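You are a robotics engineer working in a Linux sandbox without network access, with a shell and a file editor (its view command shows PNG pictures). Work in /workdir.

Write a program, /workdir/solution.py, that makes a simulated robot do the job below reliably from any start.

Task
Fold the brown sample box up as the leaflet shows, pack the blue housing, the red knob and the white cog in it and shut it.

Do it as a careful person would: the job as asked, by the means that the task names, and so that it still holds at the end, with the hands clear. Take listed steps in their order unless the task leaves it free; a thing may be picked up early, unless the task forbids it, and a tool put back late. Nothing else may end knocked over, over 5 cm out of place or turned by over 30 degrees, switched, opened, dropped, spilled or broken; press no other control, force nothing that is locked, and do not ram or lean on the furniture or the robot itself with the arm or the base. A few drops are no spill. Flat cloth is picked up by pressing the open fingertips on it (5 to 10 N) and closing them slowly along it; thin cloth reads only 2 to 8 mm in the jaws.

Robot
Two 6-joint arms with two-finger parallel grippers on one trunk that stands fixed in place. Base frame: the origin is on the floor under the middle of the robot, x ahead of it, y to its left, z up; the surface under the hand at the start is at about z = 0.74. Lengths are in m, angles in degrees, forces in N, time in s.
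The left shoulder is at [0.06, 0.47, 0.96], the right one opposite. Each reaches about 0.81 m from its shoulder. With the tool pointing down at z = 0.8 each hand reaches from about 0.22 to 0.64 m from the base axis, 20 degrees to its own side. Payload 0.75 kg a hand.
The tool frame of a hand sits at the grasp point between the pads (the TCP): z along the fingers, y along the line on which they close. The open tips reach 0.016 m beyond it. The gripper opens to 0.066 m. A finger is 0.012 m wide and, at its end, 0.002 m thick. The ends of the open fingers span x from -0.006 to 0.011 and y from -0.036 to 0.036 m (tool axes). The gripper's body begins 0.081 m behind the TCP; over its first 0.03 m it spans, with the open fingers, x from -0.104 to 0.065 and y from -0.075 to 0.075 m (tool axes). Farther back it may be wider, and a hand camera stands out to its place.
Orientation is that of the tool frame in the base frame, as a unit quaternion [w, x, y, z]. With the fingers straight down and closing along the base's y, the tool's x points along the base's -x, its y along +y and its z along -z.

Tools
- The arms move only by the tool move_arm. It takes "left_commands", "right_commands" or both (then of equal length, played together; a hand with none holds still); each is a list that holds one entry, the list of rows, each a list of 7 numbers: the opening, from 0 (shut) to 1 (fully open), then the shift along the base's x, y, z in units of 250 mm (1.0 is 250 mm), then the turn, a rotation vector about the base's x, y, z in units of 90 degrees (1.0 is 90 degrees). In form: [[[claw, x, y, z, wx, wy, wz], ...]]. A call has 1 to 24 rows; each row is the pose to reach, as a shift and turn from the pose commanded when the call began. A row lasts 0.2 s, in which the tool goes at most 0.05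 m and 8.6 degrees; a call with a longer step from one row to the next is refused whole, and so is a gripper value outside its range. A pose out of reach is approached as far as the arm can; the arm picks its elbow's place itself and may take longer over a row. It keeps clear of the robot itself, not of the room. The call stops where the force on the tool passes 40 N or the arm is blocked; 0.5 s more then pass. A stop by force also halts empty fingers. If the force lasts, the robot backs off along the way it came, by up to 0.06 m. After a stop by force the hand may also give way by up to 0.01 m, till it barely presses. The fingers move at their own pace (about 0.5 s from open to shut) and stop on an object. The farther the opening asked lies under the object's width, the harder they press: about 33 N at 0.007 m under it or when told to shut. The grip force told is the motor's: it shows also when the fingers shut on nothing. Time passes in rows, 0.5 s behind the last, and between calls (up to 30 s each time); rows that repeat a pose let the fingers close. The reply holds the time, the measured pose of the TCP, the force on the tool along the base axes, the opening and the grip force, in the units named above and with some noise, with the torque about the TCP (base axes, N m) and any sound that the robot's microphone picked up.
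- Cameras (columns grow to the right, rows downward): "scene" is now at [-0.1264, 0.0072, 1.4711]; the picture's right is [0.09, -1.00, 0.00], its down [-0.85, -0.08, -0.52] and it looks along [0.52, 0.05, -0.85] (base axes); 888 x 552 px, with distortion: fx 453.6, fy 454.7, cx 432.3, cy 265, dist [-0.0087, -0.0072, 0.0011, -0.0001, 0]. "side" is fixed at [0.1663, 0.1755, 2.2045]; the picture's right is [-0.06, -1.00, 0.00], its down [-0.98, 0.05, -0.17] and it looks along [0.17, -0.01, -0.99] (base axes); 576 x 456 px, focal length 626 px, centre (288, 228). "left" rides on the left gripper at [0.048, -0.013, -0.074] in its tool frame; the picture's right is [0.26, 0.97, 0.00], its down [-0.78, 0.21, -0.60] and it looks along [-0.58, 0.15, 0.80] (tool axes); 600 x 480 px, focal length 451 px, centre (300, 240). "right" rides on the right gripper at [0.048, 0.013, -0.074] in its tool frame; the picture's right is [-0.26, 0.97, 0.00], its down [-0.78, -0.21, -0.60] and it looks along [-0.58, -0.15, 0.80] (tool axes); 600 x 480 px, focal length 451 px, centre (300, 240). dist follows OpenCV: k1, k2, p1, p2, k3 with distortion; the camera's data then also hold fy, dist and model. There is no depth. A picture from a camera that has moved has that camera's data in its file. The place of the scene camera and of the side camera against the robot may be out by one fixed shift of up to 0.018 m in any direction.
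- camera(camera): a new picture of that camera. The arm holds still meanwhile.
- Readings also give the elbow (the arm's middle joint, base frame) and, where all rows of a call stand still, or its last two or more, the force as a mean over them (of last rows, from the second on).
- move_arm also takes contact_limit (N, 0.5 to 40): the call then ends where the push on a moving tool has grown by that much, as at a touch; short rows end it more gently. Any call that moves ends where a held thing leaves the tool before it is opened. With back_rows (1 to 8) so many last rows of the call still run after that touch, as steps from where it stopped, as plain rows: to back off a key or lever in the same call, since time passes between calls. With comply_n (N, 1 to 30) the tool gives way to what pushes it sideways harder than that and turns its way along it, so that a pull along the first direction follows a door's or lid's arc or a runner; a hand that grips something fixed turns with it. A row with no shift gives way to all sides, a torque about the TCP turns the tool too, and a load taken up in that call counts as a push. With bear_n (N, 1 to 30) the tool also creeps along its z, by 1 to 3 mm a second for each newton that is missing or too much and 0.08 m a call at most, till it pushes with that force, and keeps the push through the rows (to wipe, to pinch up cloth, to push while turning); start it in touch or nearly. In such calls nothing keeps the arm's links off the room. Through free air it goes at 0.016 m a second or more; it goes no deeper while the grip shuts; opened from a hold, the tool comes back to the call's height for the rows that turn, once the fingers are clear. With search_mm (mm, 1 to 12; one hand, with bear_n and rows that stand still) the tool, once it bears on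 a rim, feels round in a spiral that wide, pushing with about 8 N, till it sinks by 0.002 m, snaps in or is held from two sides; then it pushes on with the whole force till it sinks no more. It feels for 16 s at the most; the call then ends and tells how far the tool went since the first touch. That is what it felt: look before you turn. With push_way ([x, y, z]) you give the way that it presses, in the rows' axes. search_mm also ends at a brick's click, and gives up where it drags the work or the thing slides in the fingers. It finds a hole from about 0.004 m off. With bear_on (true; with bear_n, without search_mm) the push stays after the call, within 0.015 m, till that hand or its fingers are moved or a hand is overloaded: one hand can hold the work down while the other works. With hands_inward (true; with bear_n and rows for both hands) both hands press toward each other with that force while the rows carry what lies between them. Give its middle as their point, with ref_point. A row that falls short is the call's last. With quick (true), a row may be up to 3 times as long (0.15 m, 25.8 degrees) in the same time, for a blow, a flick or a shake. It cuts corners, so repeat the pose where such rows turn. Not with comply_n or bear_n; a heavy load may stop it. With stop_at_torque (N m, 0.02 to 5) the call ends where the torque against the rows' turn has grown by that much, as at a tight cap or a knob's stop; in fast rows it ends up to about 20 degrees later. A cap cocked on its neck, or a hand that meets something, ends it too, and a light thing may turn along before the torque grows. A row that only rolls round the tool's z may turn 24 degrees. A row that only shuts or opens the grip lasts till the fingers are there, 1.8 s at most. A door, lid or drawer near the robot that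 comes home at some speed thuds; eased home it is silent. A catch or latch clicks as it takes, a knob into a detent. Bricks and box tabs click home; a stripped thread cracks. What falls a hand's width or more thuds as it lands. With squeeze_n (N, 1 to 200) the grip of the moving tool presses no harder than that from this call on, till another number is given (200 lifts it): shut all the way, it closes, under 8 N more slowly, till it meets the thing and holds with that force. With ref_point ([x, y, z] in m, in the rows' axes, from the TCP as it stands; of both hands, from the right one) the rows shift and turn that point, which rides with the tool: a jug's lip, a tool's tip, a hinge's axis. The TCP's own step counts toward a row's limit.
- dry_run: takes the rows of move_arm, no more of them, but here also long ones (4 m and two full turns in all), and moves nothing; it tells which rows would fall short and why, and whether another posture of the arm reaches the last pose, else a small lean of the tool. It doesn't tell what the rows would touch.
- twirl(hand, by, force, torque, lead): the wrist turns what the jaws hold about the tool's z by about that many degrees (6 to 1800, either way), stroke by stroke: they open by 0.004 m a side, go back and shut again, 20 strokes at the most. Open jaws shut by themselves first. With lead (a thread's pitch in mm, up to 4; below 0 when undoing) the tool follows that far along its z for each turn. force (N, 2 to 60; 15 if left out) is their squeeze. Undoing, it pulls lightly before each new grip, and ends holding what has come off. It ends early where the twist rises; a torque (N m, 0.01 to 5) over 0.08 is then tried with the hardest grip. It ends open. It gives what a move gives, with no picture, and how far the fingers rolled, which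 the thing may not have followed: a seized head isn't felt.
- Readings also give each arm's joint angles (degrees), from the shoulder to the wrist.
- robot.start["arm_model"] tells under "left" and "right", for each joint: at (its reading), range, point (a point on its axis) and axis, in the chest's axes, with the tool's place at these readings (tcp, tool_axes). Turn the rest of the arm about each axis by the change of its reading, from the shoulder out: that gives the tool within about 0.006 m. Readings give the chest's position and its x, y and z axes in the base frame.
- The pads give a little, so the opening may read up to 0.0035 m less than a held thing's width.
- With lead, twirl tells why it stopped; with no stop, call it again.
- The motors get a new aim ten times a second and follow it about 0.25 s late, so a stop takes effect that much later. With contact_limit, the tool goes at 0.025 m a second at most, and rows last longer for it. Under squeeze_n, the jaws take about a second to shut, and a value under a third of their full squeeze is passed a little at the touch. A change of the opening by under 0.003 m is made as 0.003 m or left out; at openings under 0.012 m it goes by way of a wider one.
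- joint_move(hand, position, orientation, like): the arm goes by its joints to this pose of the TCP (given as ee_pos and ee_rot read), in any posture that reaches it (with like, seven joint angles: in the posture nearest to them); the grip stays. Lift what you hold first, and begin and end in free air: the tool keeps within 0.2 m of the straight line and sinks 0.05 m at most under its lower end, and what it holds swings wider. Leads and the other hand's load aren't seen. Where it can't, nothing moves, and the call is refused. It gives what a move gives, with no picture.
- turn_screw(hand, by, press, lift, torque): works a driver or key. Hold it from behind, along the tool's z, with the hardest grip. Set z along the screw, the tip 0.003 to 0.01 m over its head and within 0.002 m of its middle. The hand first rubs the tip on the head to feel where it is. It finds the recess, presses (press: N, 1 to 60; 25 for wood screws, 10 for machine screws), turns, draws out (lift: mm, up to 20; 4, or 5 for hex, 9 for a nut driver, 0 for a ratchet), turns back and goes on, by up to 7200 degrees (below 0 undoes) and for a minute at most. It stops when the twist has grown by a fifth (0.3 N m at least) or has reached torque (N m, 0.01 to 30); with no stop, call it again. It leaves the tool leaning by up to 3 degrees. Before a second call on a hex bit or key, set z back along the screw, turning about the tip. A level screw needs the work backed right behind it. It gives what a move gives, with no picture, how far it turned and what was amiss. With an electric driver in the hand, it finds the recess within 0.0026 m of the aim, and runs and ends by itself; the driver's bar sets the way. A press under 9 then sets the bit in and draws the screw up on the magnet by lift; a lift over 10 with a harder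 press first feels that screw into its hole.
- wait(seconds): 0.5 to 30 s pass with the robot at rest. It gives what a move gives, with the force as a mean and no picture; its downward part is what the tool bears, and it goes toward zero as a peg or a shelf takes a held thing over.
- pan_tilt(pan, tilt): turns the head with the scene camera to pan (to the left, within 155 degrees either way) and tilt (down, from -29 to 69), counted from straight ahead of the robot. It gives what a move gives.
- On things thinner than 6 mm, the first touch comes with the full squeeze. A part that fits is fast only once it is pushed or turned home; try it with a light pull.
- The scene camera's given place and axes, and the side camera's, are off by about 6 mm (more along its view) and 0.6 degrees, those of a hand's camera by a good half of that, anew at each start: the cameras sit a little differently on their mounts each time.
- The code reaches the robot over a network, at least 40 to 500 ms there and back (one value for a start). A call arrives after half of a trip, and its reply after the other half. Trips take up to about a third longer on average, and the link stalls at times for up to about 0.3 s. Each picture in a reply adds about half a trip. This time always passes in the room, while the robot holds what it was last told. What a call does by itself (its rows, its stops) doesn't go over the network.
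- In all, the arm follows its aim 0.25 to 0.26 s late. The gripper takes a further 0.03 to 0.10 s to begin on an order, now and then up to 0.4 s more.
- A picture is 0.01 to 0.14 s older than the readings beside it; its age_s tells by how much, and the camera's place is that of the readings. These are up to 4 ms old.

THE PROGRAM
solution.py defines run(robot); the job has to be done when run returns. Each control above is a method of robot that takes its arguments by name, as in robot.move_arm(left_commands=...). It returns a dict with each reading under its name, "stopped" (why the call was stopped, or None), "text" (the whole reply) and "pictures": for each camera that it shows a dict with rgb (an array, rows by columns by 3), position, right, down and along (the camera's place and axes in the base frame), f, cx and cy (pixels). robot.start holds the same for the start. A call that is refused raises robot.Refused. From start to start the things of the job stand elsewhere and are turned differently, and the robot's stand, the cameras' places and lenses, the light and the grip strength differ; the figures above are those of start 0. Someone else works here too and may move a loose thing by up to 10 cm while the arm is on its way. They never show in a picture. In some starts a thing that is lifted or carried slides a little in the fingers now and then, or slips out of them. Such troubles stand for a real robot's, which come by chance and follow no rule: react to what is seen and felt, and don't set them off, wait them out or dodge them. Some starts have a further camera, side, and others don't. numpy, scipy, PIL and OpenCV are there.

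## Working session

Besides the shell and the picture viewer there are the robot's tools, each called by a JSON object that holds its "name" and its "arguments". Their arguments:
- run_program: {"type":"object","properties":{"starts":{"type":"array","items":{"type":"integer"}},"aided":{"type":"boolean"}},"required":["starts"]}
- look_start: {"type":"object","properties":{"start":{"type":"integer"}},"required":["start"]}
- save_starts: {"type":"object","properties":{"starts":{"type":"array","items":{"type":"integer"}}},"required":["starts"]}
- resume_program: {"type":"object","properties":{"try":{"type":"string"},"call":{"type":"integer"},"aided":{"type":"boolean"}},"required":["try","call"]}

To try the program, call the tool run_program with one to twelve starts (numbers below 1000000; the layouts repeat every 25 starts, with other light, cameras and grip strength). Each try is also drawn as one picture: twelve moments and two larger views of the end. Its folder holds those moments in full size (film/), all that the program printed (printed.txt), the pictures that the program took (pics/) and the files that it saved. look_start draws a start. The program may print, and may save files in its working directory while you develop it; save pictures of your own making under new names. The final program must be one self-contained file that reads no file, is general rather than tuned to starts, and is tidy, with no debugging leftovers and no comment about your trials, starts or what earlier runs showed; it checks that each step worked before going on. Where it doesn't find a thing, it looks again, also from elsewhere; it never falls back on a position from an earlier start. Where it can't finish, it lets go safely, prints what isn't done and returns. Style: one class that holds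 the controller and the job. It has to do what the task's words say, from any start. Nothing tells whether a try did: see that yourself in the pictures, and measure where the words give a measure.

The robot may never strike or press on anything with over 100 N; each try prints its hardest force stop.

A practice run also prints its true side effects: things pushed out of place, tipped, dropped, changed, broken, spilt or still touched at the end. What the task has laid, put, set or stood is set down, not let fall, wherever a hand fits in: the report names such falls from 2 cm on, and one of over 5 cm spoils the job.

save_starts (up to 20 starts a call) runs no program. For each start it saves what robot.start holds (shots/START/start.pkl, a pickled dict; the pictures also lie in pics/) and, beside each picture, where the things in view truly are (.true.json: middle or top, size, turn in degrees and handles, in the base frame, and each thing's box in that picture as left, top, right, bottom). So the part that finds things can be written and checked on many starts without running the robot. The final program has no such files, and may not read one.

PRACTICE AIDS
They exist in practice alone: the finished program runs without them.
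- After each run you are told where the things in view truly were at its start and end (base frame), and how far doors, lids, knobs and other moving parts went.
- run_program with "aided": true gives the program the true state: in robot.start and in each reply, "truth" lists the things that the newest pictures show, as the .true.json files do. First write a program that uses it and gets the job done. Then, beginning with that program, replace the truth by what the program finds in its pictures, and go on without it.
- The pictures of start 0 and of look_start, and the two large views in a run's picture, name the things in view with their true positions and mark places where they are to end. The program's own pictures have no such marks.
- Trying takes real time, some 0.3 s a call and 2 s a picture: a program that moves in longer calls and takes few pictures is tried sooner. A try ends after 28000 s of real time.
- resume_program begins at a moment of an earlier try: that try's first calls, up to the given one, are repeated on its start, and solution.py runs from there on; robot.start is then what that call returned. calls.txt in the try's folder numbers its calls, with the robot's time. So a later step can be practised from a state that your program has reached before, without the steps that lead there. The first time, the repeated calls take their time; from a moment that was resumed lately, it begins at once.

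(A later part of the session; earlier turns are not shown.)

```bash
cd /workdir && cat src/a_head.py src/b_image.py
```

```text
"""Folds the sample box, packs the housing, the knob and the cog, and shuts the lid."""
from itertools import product
from types import SimpleNamespace

import cv2
import numpy as np
from scipy.ndimage import map_coordinates
from scipy.spatial.transform import Rotation

HANDS = ('left', 'right')
OTHER = {'left': 'right', 'right': 'left'}
RAD, MM = np.pi / 180, 0.001
UP, NONE = np.array([0, 0, 1.0]), np.zeros(3)
TABLE = 0.74
CARD = 0.003
OPEN = 0.066
TIP = 0.016
ITEMS = {'housing': SimpleNamespace(width=0.044, radius=0.04, grip=0.004),
         'knob': SimpleNamespace(width=0.032, radius=0.021, grip=0.007),
         'cog': SimpleNamespace(width=0.041, radius=0.021, grip=0.002)}


# ---------------------------------------------------------------- geometry

def unit(v):
    return np.asarray(v, float) / np.linalg.norm(v)


def wrap(a):
    return (a + np.pi) % (2 * np.pi) - np.pi


def rot(v):
    return cv2.Rodrigues(np.asarray(v, float))[0]


def rotvec(R):
    return Rotation.from_matrix(R).as_rotvec()


def rot_z(a):
    c, s = np.cos(a), np.sin(a)
    return np.array([[c, -s, 0], [s, c, 0], [0, 0, 1]])


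def rot_y(a):
    c, s = np.cos(a), np.sin(a)
    return np.array([[c, 0, s], [0, 1, 0], [-s, 0, c]])


def frame(z, y):
    """Tool axes with the fingers along z, closing as nearly along y as can be."""
    z = unit(z)
    y = unit(y - z * (y @ z))
    return np.column_stack([np.cross(y, z), y, z])


def aim(heading, lean, roll=0):
    """Tool axes that point down, leaning towards a heading (all in degrees)."""
    return rot_z(heading * RAD) @ rot_y(np.pi - lean * RAD) @ rot_z(roll * RAD)


def across(out, axis, side, lean, tilt):
    """Tool axes with the jaws across a crease, leaning along it and tilted about it."""
    return rot(axis * tilt * RAD) @ frame(axis * np.tan(lean * RAD) - UP, out * side)


def tip_at(point, R, y=0.0):
    """The TCP that puts the lowest corner of the fingertip at tool y on a point."""
    x = np.interp(R[2, 0], [-0.05, 0.05], [0.0063, -0.0042])
    return point - R @ np.array([x, y, TIP])


def over(x):
    return np.maximum(x, 0) ** 2


# ---------------------------------------------------------------- the arms

UPPER, FORE, HAND, BEND = 0.30594, 0.3, 0.2, np.arctan2(0.06, 0.3)
STIFFNESS = np.array([80, 265, 250, 72, 140, 10.4])
STICTION = np.array([0.07, 0.32, 0.22, 0.17, 0.22, 0.18]) * RAD
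DRAG = np.array([0, 0.78, 0.81, 0, 0, 0]) * RAD
SAG = np.array([0, 1.64, 1.78, 8.3, 4.7, 0]) * RAD
BODY = np.array([(x, y, -92, 14) for x in (-13, 13) for y in range(-63, 64, 21)]
                + [(54, 13, -80, 13), (-85, 0, -120, 32), (-45, 0, -115, 20)]
                + [(0, 0, -130, 30), (0, 0, -165, 30), (0, 0, -200, 36)]) * MM
FINGER = np.array([(1, 2, 9, 6), (2, 5, -5, 8), (3, 9, -25, 12), (6, 12, -48, 15), (14, 13, -68, 20)]) * MM


def forward(arm, q, jacobian=False):
    H = rot_z(q[0])
    F = H @ rot_y(q[1] + q[2])
    G = F @ rot_z(q[3])
    R = G @ rot_y(q[4]) @ rot_z(q[5])
    elbow = arm.shoulder + UPPER * H @ rot_y(q[1] + BEND)[:, 2]
    wrist = elbow + FORE * F[:, 2]
    p = wrist + HAND * R[:, 2]
    if not jacobian:
        return p, R
    axes = np.array([UP, H[:, 1], H[:, 1], F[:, 2], G[:, 1], R[:, 2]])
    points = np.array([arm.shoulder, arm.shoulder, elbow, wrist, wrist, wrist])
    return np.vstack([np.cross(axes, p - points).T, axes.T])


def inverse(arm, p, R):
    w = p - HAND * R[:, 2] - arm.shoulder
    span = min(np.linalg.norm(w), UPPER + FORE - 1e-4)
    b = np.arccos((span ** 2 - UPPER ** 2 - FORE ** 2) / (2 * UPPER * FORE))
    q0 = np.arctan2(w[1], w[0])
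    q1 = np.arctan2(np.hypot(*w[:2]), w[2]) - np.arctan2(FORE * np.sin(b), UPPER + FORE * np.cos(b)) - BEND
    M = (rot_z(q0) @ rot_y(q1 + b + BEND)).T @ R
    return np.array([q0, q1, b + BEND, np.arctan2(M[1, 2], M[0, 2]), np.arccos(np.clip(M[2, 2], -1, 1)),
                     np.arctan2(M[2, 1], -M[2, 0])])


def strain(arm, p, R):
    """How awkward a pose is for an arm: under 1 is comfortable, over 3 is out of the question."""
    q = inverse(arm, p, R) / RAD
    span = np.linalg.norm(p - HAND * R[:, 2] - arm.shoulder)
    excess = [(span - 0.53) / 0.035, (0.24 - span) / 0.04, (q[1] - 52) / 9, (abs(q[3]) - 110) / 30,
              (32 - q[4]) / 10, (q[4] - 108) / 9, (abs(q[5]) - 135) / 20]
    return over(np.array(excess)).sum() + abs(q[5]) / 900


def hand_balls(arm, p, R, width):
    """Balls (x, y, z, radius) that cover a hand and its forearm; the first four are its fingertips."""
    fingers = np.stack([FINGER + [0, width / 2, 0, 0]] * 2, 1) * [[1, 1, 1, 1], [1, -1, 1, 1]]
    balls = np.vstack([fingers.reshape(-1, 4), BODY * [1, arm.sign, 1, 1]])
    balls[:, :3] = balls[:, :3] @ R.T + p
    q = inverse(arm, p, R)
    back = -(rot_z(q[0]) @ rot_y(q[1] + q[2]))[:, 2]
    wrist = p - HAND * R[:, 2]
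    return np.vstack([balls, [[*(wrist + back * d), r] for d, r in ((.05, .04), (.1, .04), (.16, .03), (.22, .03))]])


def ball_gap(a, b):
    if not len(b):
        return np.full(len(a), 1.0)
    return (np.linalg.norm(a[:, None, :3] - b[None, :, :3], axis=2) - a[:, None, 3] - b[None, :, 3]).min(1)


# ---------------------------------------------------------------- the blank

def rectangle(u0, u1, v0, v1):
    return [(u0, v0), (u1, v0), (u1, v1), (u0, v1)]


def blank_panels():
    """name: (parent, outline, a point of the crease, its axis), flat, in mm; v runs towards the lid."""
    panels = {
        'base': (None, rectangle(-91.5, 91.5, -81.6, 81.6), None, None),
        'front wall': ('base', rectangle(-91.5, 91.5, -134.8, -81.6), (0, -81.6), (-1, 0)),
        'wall top': ('front wall', rectangle(-89, 89, -141.6, -134.8), (0, -134.8), (-1, 0)),
        'inner wall': ('wall top', [(85.5, -191), (88.5, -141.6), (-88.5, -141.6), (-85.5, -191)], (0, -141.6), (-1, 0)),
        'back wall': ('base', rectangle(-90, 90, 81.6, 134.5), (0, 81.6), (1, 0)),
        'lid': ('back wall', rectangle(-87, 87, 134.5, 287.5), (0, 134.5), (1, 0)),
        'lid flap': ('lid', [(82, 287.5), (70, 331), (-70, 331), (-82, 287.5)], (0, 287.5), (1, 0))}
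    ear = [(93, 78.2), (143, 78.2), (143, 118), (133, 137), (93, 137)]
    wing = [(87, 139), (98, 143), (110, 153), (122, 170), (132, 189), (132, 262), (87, 279)]
    for name, s in (('left ', -1), ('right ', 1)):
        def mirrored(outline, t=1):
            return [(u * s, v * t) for u, v in outline][::s * t]
        panels[name + 'side'] = ('base', mirrored(rectangle(91.5, 144.5, -78.2, 78.2)), (91.5 * s, 0), (0, -s))
        panels[name + 'front ear'] = (name + 'side', mirrored(ear, -1), (0, -78.2), (-1, 0))
        panels[name + 'back ear'] = (name + 'side', mirrored(ear), (0, 78.2), (1, 0))
        panels[name + 'lid wing'] = ('lid', mirrored(wing), (87 * s, 0), (0, -s))
    return panels


def edge_lines(outline):
    """Outward normals and offsets of a convex outline, padded to seven."""
    d = np.roll(outline, -1, 0) - outline
    normals = np.c_[d[:, 1], -d[:, 0]] / np.linalg.norm(d, axis=1)[:, None]
    return np.resize(np.c_[normals, (outline * normals).sum(1)], (7, 3))


PANELS = blank_panels()
NAMES = list(PANELS)
INDEX = {name: i for i, name in enumerate(NAMES)}
OUTLINES = [np.array(PANELS[name][1]) * MM for name in NAMES]
LINES = np.array([edge_lines(outline) for outline in OUTLINES])
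FRONT = ('front wall', 'wall top', 'inner wall')
POSE, ANGLES, SHAPE = slice(0, 3), slice(3, 17), slice(0, 17)
JOINTS = {'left': slice(17, 23), 'right': slice(23, 29)}
HEAD = slice(29, 35)


def slot(name):
    """Where the state holds the angle of a panel's crease."""
    return 2 + INDEX[name]


def bent(x, angles):
    """A copy of the state with some creases at other angles (degrees)."""
    x = x.copy()
    for name, angle in angles.items():
        x[slot(name)] = angle * RAD
    return x


def panel_frames(x):
    """For each panel the turn and the shift that take its flat coordinates to the base frame."""
    turns, shifts = [rot_z(x[2])], [np.array([x[0], x[1], TABLE + CARD / 2])]
    for name in NAMES[1:]:
        parent, _, point, axis = PANELS[name]
        R, t = turns[INDEX[parent]], shifts[INDEX[parent]]
        fold, c = rot(np.array([*axis, 0]) * x[slot(name)]), np.array([*point, 0]) * MM
        turns.append(R @ fold)
        shifts.append(t + R @ (c - fold @ c))
    return np.array(turns), np.array(shifts)


def on_panel(x, name, u, v, z=0.0):
    """Where a point of a panel (flat coordinates, mm) is."""
    turns, shifts = panel_frames(x)
    return turns[INDEX[name]] @ np.array([u, v, z]) * MM + shifts[INDEX[name]]


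def crease(x, name, along):
    """A point of a panel's crease, the way from there to its edge, its outer normal and the crease's axis."""
    _, _, point, axis = PANELS[name]
    turns, shifts = panel_frames(x)
    R, axis = turns[INDEX[name]], np.array([*axis, 0.0])
    c = (np.array([*point, 0]) + np.abs(axis) * along) * MM
    return R @ c + shifts[INDEX[name]], R @ np.cross(UP, axis), -R[:, 2], R @ axis


def flat_depth(xy):
    """How far points (panels x points x 2) lie outside each panel's outline."""
    return (np.einsum('pnk,pek->pne', xy, LINES[:, :, :2]) - LINES[:, None, :, 2]).max(2)


def card_gap(frames, balls):
    local = np.einsum('pnj,pjk->pnk', balls[None, :, :3] - frames[1][:, None], frames[0])
    distance = np.hypot(np.maximum(flat_depth(local[..., :2]), 0), local[..., 2])
    return distance.min(0) - CARD / 2 - balls[:, 3]


def outline_samples(step=0.004):
    """Rows of panel, point, outward normal, and whether a crease joins another panel there."""
    rows = []
    for i, outline in enumerate(OUTLINES):
        for a, b in zip(outline, np.roll(outline, -1, 0)):
            count = max(1, int(np.linalg.norm(b - a) / step))
            normal = unit([b[1] - a[1], a[0] - b[0]])
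            points = a + np.outer((np.arange(count) + 0.5) / count, b - a)
            beyond = np.broadcast_to(points + normal * 3e-4, (len(NAMES), count, 2))
            joined = (flat_depth(beyond) < 0).any(0)
            rows += [(i, *p, 0, *normal, 0, j) for p, j in zip(points, joined)]
    return np.array(rows)


SAMPLES = outline_samples()


def first_hit(frames, eye, points):
    """The share of the way from the eye to each point at which card is met, and the panel that is met."""
    turns, shifts = frames
    start = np.einsum('pj,pjk->pk', eye - shifts, turns)[:, None]
    way = (points - eye) @ turns
    slope = np.where(np.abs(way[..., 2]) < 1e-9, 1e-9, way[..., 2])
    share = (np.sign(start[..., 2]) * CARD / 2 - start[..., 2]) / slope
    share[(share <= 0) | (flat_depth(start[..., :2] + share[..., None] * way[..., :2]) > 0)] = np.inf
    return share.min(0), np.where(np.isfinite(share.min(0)), share.argmin(0), -1)


# ---------------------------------------------------------------- pictures

def camera_axes(picture):
    u, _, vt = np.linalg.svd(np.column_stack([picture['right'], picture['down'], picture['along']]))
    return u @ vt


def project(picture, eye, axes, points):
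    d = (points - eye) @ axes
    z = np.maximum(d[:, 2], 1e-3)
    x, y = d[:, 0] / z, d[:, 1] / z
    if picture.get('dist') is not None:
        k1, k2, p1, p2, k3 = picture['dist']
        r2 = np.minimum(x * x + y * y, 3)
        k = 1 + r2 * (k1 + r2 * (k2 + r2 * k3))
        x, y = x * k + 2 * p1 * x * y + p2 * (r2 + 2 * x * x), y * k + p1 * (r2 + 2 * y * y) + 2 * p2 * x * y
    return np.c_[picture['cx'] + picture['f'] * x, picture['cy'] + picture.get('fy', picture['f']) * y]


def brownness(rgb):
    r, g, b = cv2.split(cv2.GaussianBlur(rgb.astype(np.float32), (0, 0), 0.8))
    return r - b - 0.6 * np.abs(r + b - 2 * g)


def find_edges(image, pixels, normals, reach, mask=None):
    """The steepest fall of an image along each normal within reach of each pixel, and its height."""
    steps = np.arange(-reach - 1.5, reach + 1.6, 0.5)
    line = pixels[:, None] + normals[:, None] * steps[None, :, None]
    at = [line[..., 1], line[..., 0]]
    values = map_coordinates(image, at, order=1, cval=np.nan)
    if mask is not None:
        values[map_coordinates(mask, at, order=0) > 0] = np.nan
    fall = np.nan_to_num(values[:, :-4] - values[:, 4:])
    peak, rows = fall.argmax(1), np.arange(len(fall))
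    k = np.clip(peak, 1, fall.shape[1] - 2)
    a, b, c = fall[rows, k - 1], fall[rows, k], fall[rows, k + 1]
    shift = steps[k + 2] + 0.25 * np.clip((a - c) / np.minimum(a - 2 * b + c, -1e-6), -1, 1)
    return pixels + normals * shift[:, None], b * (peak == k)


def across_line(tangents):
    return np.c_[tangents[:, 1], -tangents[:, 0]] / (np.linalg.norm(tangents, axis=1)[:, None] + 1e-12)


def robust_fit(residuals, x, prior, information, scale, free):
    for _ in range(3):
        r = residuals(x)
        slopes = np.zeros((len(r), len(x)))
        for k in free:
            slopes[:, k] = (residuals(x + 1e-5 * np.eye(len(x))[k]) - r) / 1e-5
        weight = 1 / (scale ** 2 + r ** 2) / (1 + (r / scale / 2) ** 2)
        total = slopes.T @ (slopes * weight[:, None]) + information
        x = x - np.linalg.solve(total, slopes.T @ (weight * r) + information @ (x - prior))
    return x, total, r


def finger_edges(width):
    """Points on the fingers' outlines as a hand camera sees them, and the outlines' directions (tool axes)."""
    points, directions, half = [], [], width / 2 / MM + 0.37
    for s in (1, -1):
        a, b, c = np.array([[6.3, s * half, 16], [-4.2, s * half, 16], [6.3, s * (half + 0.84), 16]])
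        for p, q, count in ((b, a, 8), (b + [-3.25, 0, -25], b, 12), (c, c + [5.25, s * 10.25, -25], 12)):
            points += [p + t * (q - p) for t in np.linspace(0.15, 0.85, count)]
            directions += [s * unit(q - p)] * count
    return np.array(points) * MM, np.array(directions)


def finger_mask(picture, mount, width):
    mask = np.zeros(picture['rgb'].shape[:2], np.uint8)
    slices = ((16, -4.2, 6.3, 1), (-35, -11, 18, 23), (-50, -13, 28, 35))
    for s in (1, -1):
        hull = np.array([(x, s * (width / 2 / MM + y), z) for z, x0, x1, y1 in slices for x in (x0, x1) for y in (0, y1)])
        cv2.fillConvexPoly(mask, cv2.convexHull(project(picture, *mount, hull * MM).astype(np.int32)), 1)
    return cv2.dilate(mask, np.ones((9, 9)))


def fit_mount(picture, mount, width):
    """Where a hand camera truly sits, from the dark fingers before the card; None if they are not made out."""
    image = -cv2.GaussianBlur(picture['rgb'][..., 0].astype(np.float32), (0, 0), 1.0)
    points, directions = finger_edges(width)
    information = np.diag(1 / np.array([0.003, 0.003, 0.006, 0.006, 0.006, 0.006]) ** 2)

    def moved(m):
        return mount[0] + mount[1] @ m[:3], mount[1] @ rot(m[3:])

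    m = np.zeros(6)
    for reach in (50, 40, 30, 20, 14, 10, 7, 5, 4, 3):
        pixels = project(picture, *moved(m), points)
        normals = across_line(project(picture, *moved(m), points + directions * 1e-4) - pixels)
        found, height = find_edges(image, pixels, normals, reach)
        seen = height > 10
        m, _, r = robust_fit(lambda m: ((project(picture, *moved(m), points) - found) * normals).sum(1)[seen],
                             m, np.zeros(6), information, max(1, reach / 4), range(6))
    return moved(m) if seen.mean() > 0.7 and np.median(np.abs(r)) < 0.8 else None
```

```bash
cd /workdir && cat src/c_motion.py src/d_see.py
```

```text
# ---------------------------------------------------------------- the job

class BoxPacker:
    """Drives both arms, keeps an estimate of the box and of the arms' errors, and does the job."""

    def __init__(self, robot):
        self.robot = robot
        self.arms = {hand: SimpleNamespace(sign=sign, shoulder=np.array([0.06, -0.47 * sign, 0.96]), bias=np.zeros(6),
                                           way=np.zeros(6), push=NONE, at=NONE, parked=False, lost=True)
                     for hand, sign in zip(HANDS, (-1, 1))}
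        self.x = np.zeros(35)
        self.spread = np.diag(np.r_[0.005, 0.005, 0.02, [1e-4] * 14, [0.01, 0.015, 0.015, 0.03, 0.03, 0.05] * 2,
                                    0.006, 0.006, 0.012, 0.01, 0.01, 0.01] ** 2)
        self.items = {}
        self.leaflet = (np.array([0.62, 0, TABLE]), np.array([-1.0, 0, 0]))
        self.read(robot.start)
        for hand, arm in self.arms.items():
            picture = robot.start['pictures'].get(hand) or self.picture(hand)
            p, R = arm.read
            arm.mount = ((np.array(picture['position']) - p) @ R, R.T @ camera_axes(picture))
            arm.opening = min(arm.width, OPEN)
            self.adopt(hand)

    # ------------------------------------------------------------ moving

    def read(self, reply):
        for hand, arm in self.arms.items():
            w, *xyz = reply[hand + '_ee_rot']
            arm.read = np.array(reply[hand + '_ee_pos']), Rotation.from_quat([*xyz, w]).as_matrix()
            arm.q = inverse(arm, *arm.read)
            arm.width = reply[hand + '_gripper_width']
            arm.force = np.array(reply[hand + '_force'])
        return reply

    def picture(self, camera):
        return self.robot.camera(camera=camera)['pictures'][camera]

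    def pose(self, hand):
        """Where the tool truly is, as far as is known."""
        arm = self.arms[hand]
        return forward(arm, arm.q + self.x[JOINTS[hand]])

    def adopt(self, hand):
        """Takes the measured pose as the commanded one, as the robot does after a stop."""
        arm = self.arms[hand]
        arm.sent, arm.aim, arm.push, arm.lost = arm.read, arm.q.copy(), NONE, True
        arm.p, arm.R = self.pose(hand)

    def command(self, hand, p, R, push):
        """The pose to send so that the soft arm, with its friction and sag, gets to p, R and pushes so."""
        arm = self.arms[hand]
        q = inverse(arm, p, R) - self.x[JOINTS[hand]]
        arm.way = np.clip(arm.way + (q - arm.aim) / (0.1 * RAD), -1, 1)
        arm.aim = q
        jacobian = forward(arm, q, True)
        upper, fore = UPPER * np.sin(q[1] + BEND), FORE * np.sin(q[1] + q[2])
        load = np.array([0, 2 * upper + fore, fore, 0, 0, 0]) + 0.06 * jacobian[3:].T @ np.cross(UP, R[:, 2])
        give = jacobian.T @ np.r_[push, np.cross(R @ arm.at, push)] / STIFFNESS
        return forward(arm, q + arm.bias + (STICTION + DRAG * np.abs(load)) * arm.way - SAG * load + give)

    def move(self, hand, waypoints, step=0.035, turn=7, hold=0, **options):
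        """Runs a hand through waypoints (TCP, axes, opening, push); what is None or left out stays as it is."""
        arm = self.arms[hand]
        arm.parked = False
        rows = [(*arm.sent, arm.opening)]
        for waypoint in waypoints:
            p0, R0, w0, f0 = start = arm.p, arm.R, arm.opening, arm.push
            p1, R1, w1, f1 = [old if new is None else new for old, new in zip(start, (*waypoint, None, None, None))]
            swing = rotvec(R1 @ R0.T)
            count = int(max(np.linalg.norm(p1 - p0) / step, np.linalg.norm(swing) / RAD / turn) - 1e-6) + 1
            for t in np.arange(1, count + 1) / count:
                p, R = self.command(hand, p0 + (p1 - p0) * t, rot(swing * t) @ R0, f0 + (f1 - f0) * t)
                last_p, last_R, _ = rows[-1]
                change = rotvec(R @ last_R.T)
                parts = int(max(np.linalg.norm(p - last_p) / 0.049, np.linalg.norm(change) / RAD / 8.5)) + 1
                rows += [(last_p + (p - last_p) * s, rot(change * s) @ last_R, w0 + (w1 - w0) * t)
                         for s in np.arange(1, parts + 1) / parts]
            arm.p, arm.R, arm.opening, arm.push = p1, R1, w1, f1
        rows = rows[1:] + [rows[-1]] * hold
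        for i in range(0, len(rows), 24):
            part = rows[i:i + 24]
            commands = [[float(np.clip(w / OPEN, 0, 1)), *((p - arm.sent[0]) / 0.25).tolist(),
                         *(rotvec(R @ arm.sent[1].T) / (np.pi / 2)).tolist()] for p, R, w in part]
            reply = self.read(self.robot.move_arm(**{hand + '_commands': [commands]}, **options))
            arm.sent = part[-1][:2]
            if reply['stopped'] or 'out of reach' in reply['text']:
                self.adopt(hand)
                arm.opening = arm.width
                raise RuntimeError(f"the {hand} hand was stopped: {reply['stopped'] or 'out of reach'}")

    def go(self, hand, p=None, R=None, opening=None, push=None, **options):
        self.move(hand, [(p, R, opening, push)], **options)

    def rise(self, hand, height, **options):
        self.go(hand, self.arms[hand].p + UP * height, push=NONE, **options)

    def settle(self, hand):
        """Learns what is left of the arm's resting error in free air and takes it out."""
        arm = self.arms[hand]
        for _ in range(2):
            if np.linalg.norm(self.pose(hand)[0] - arm.p) < MM:
                break
            error = arm.aim - arm.q
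            off = np.abs(error) > 0.08 * RAD
            arm.bias += error * off * (np.abs(arm.way) > 0.99)
            arm.way[off] = np.sign(error[off])
            self.go(hand, hold=1)

    def anchor(self, hand):
        """Gives the arm an absolute pose, so that what it was last told is known again."""
        arm = self.arms[hand]
        p, R = forward(arm, arm.aim)
        x, y, z, w = Rotation.from_matrix(R).as_quat()
        q = arm.aim / RAD * [arm.sign, 1, 1, arm.sign, 1, arm.sign]
        self.read(self.robot.joint_move(hand=hand, position=p.tolist(), orientation=[w, x, y, z],
                                        like=[q[0], q[1], 0, *q[2:]]))
        arm.sent, arm.lost = (p, R), False

    # ------------------------------------------------------------ choosing poses

    def balls(self, hand, keys=None):
        """The room a hand takes up now, or over some key poses."""
        arm = self.arms[hand]
        return np.vstack([hand_balls(arm, *key[:3]) for key in keys or [(arm.p, arm.R, arm.opening)]])

    def clearance(self, balls, x, others):
        """The free room round each ball: to the card, the table, the deck, the leaflet, the items and others."""
        centre, radius = balls[:, :3], balls[:, 3]
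        deck = np.hypot(np.maximum(centre[:, 0] - 0.17, 0), np.maximum(centre[:, 2] - 0.83, 0))
        leaflet = (centre - self.leaflet[0]) @ (self.leaflet[1] + 0.35 * UP) / 1.06
        room = np.minimum.reduce([centre[:, 2] - TABLE, deck, leaflet]) - radius
        items = np.array([[*item.centre, item.radius] for item in self.items.values()])
        return np.minimum.reduce([room, card_gap(panel_frames(x), balls), ball_gap(balls, items),
                                  ball_gap(balls, others) - 0.012])

    def choose(self, keys, dislike, others=(), **choices):
        """The best mix of choices, by its dislike and by reach and clearance at its key poses."""
        options = [SimpleNamespace(**dict(zip(choices, mix))) for mix in product(*choices.values())]
        best, least = None, np.inf
        for option in sorted(options, key=dislike):
            arm, worst = self.arms[option.hand], 0
            if dislike(option) >= least:
                break
            for p, R, width, x in keys(option):
                gap = self.clearance(hand_balls(arm, p, R, width)[4:], x, others).min()
                worst = max(worst, strain(arm, p, R) + over((0.012 - gap) / 0.009))
                if dislike(option) + worst >= least:
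                    break
            else:
                best, least = option, dislike(option) + worst
        best.cost = least
        return best

    def travel(self, hand, p, R, opening):
        """Takes a free hand to a pose by its joints, over whatever is in the way."""
        arm, others = self.arms[hand], self.balls(OTHER[hand])
        routes = []
        for leave, arrive in sorted(product((0, 0.04, 0.09, 0.15, 0.22), repeat=2), key=sum):
            q0, q1 = inverse(arm, arm.p + UP * leave, arm.R), inverse(arm, p + UP * arrive, R)
            count = int((np.abs(q1 - q0) / RAD / [4, 5, 6, 8, 8, 8]).max()) + 1
            route = [(*forward(arm, q0 + (q1 - q0) * t), arm.opening + (opening - arm.opening) * t)
                     for t in np.linspace(0, 1, count + 1)]
            gap = min(self.clearance(hand_balls(arm, *key), self.x, others).min() for key in route)
            routes.append((gap, route))
            if gap > 0.02:
                break
        route = max(routes, key=lambda entry: entry[0])[1]
        self.move(hand, [(*key, NONE) for key in route] + [(p, R)], step=0.045, turn=8.4, hold=1, squeeze_n=200)
        if arm.lost:
            self.anchor(hand)

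    def park(self, hand):
        arm = self.arms[hand]
        if not arm.parked:
            self.travel(hand, np.array([0.3, -0.42 * arm.sign, 0.95]), aim(12 * arm.sign, 0), arm.opening)
            arm.parked = True

    def heading(self, hand, p):
        d = p - self.arms[hand].shoulder
        return np.arctan2(d[1], d[0]) / RAD

    # ------------------------------------------------------------ seeing

    def loosen(self, part, by):
        i = np.arange(len(self.x))[part]
        self.spread[i, i] += np.square(by)

    def viewpoint(self, camera, picture, x):
        if camera == 'scene':
            axes = camera_axes(picture)
            return np.array(picture['position']) + axes @ x[HEAD][:3], axes @ rot(x[HEAD][3:])
        arm = self.arms[camera]
        p, R = forward(arm, arm.q + x[JOINTS[camera]])
        return p + R @ arm.mount[0], R @ arm.mount[1]

    def calibrate(self, hand):
        arm = self.arms[hand]

        def keys(o):
            p = on_panel(self.x, 'base', 0, o.v, 90)
            return [(p, aim(self.heading(hand, p), o.lean), OPEN, self.x)]

        o = self.choose(keys, lambda o: abs(o.v - 50) / 300 + o.lean / 30, hand=[hand], v=(-60, 0, 60, 120, 200),
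                        lean=(0, 10, 20, 30))
        self.travel(hand, *keys(o)[0][:3])
        picture = self.picture(hand)
        arm.mount = fit_mount(picture, arm.mount, arm.width) or arm.mount
        self.look(hand, picture)

    def look(self, camera, picture=None, reaches=(40, 28, 20, 12, 8, 5, 4, 3)):
        picture = picture or self.picture(camera)
        image, mask = brownness(picture['rgb']), None
        if camera in HANDS:
            self.loosen(JOINTS[camera], np.array([0.15, 0.2, 0.2, 0.3, 0.3, 0.3]) * RAD)
            mask = finger_mask(picture, self.arms[camera].mount, self.arms[camera].width)
        samples = SAMPLES[SAMPLES[:, 7] == 0]
        panel, x, information = samples[:, 0].astype(int), self.x.copy(), np.linalg.inv(self.spread)

        def world(x, points):
            turns, shifts = panel_frames(x)
            return np.einsum('nij,nj->ni', turns[panel], points) + shifts[panel]

        free = [k for k in np.r_[SHAPE, JOINTS.get(camera, HEAD)] if self.spread[k, k] > 1e-7]
        for reach in reaches:
            eye, axes = self.viewpoint(camera, picture, x)
            frames = panel_frames(x)
            face = np.sign(((eye - frames[1]) * frames[0][:, :, 2]).sum(1))[panel]
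            points = samples[:, 1:4] + np.outer(face, UP * CARD / 2)
            rim, beyond = world(x, points), world(x, points + samples[:, 4:7] * 0.005)
            pixels = project(picture, eye, axes, rim)
            normals = across_line(project(picture, eye, axes, world(x, points + np.cross(UP, samples[:, 4:7]) * 1e-4)) - pixels)
            normals *= np.sign(((project(picture, eye, axes, beyond) - pixels) * normals).sum(1))[:, None]
            found, height = find_edges(image, pixels, normals, reach, mask)
            seen = ((height > 15) & ((rim - eye) @ axes[:, 2] > 0.03) & (first_hit(frames, eye, rim)[0] > 0.98)
                    & (first_hit(frames, eye, beyond)[1] < 0))
            x, total, r = robust_fit(
                lambda x: ((project(picture, *self.viewpoint(camera, picture, x), world(x, points)) - found) * normals).sum(1)[seen],
                x, self.x, information, max(2, reach / 4), free)
        self.x, self.spread = x, np.linalg.inv(total)
        for hand, arm in self.arms.items():
            arm.p, arm.R = forward(arm, arm.aim + x[JOINTS[hand]])
```

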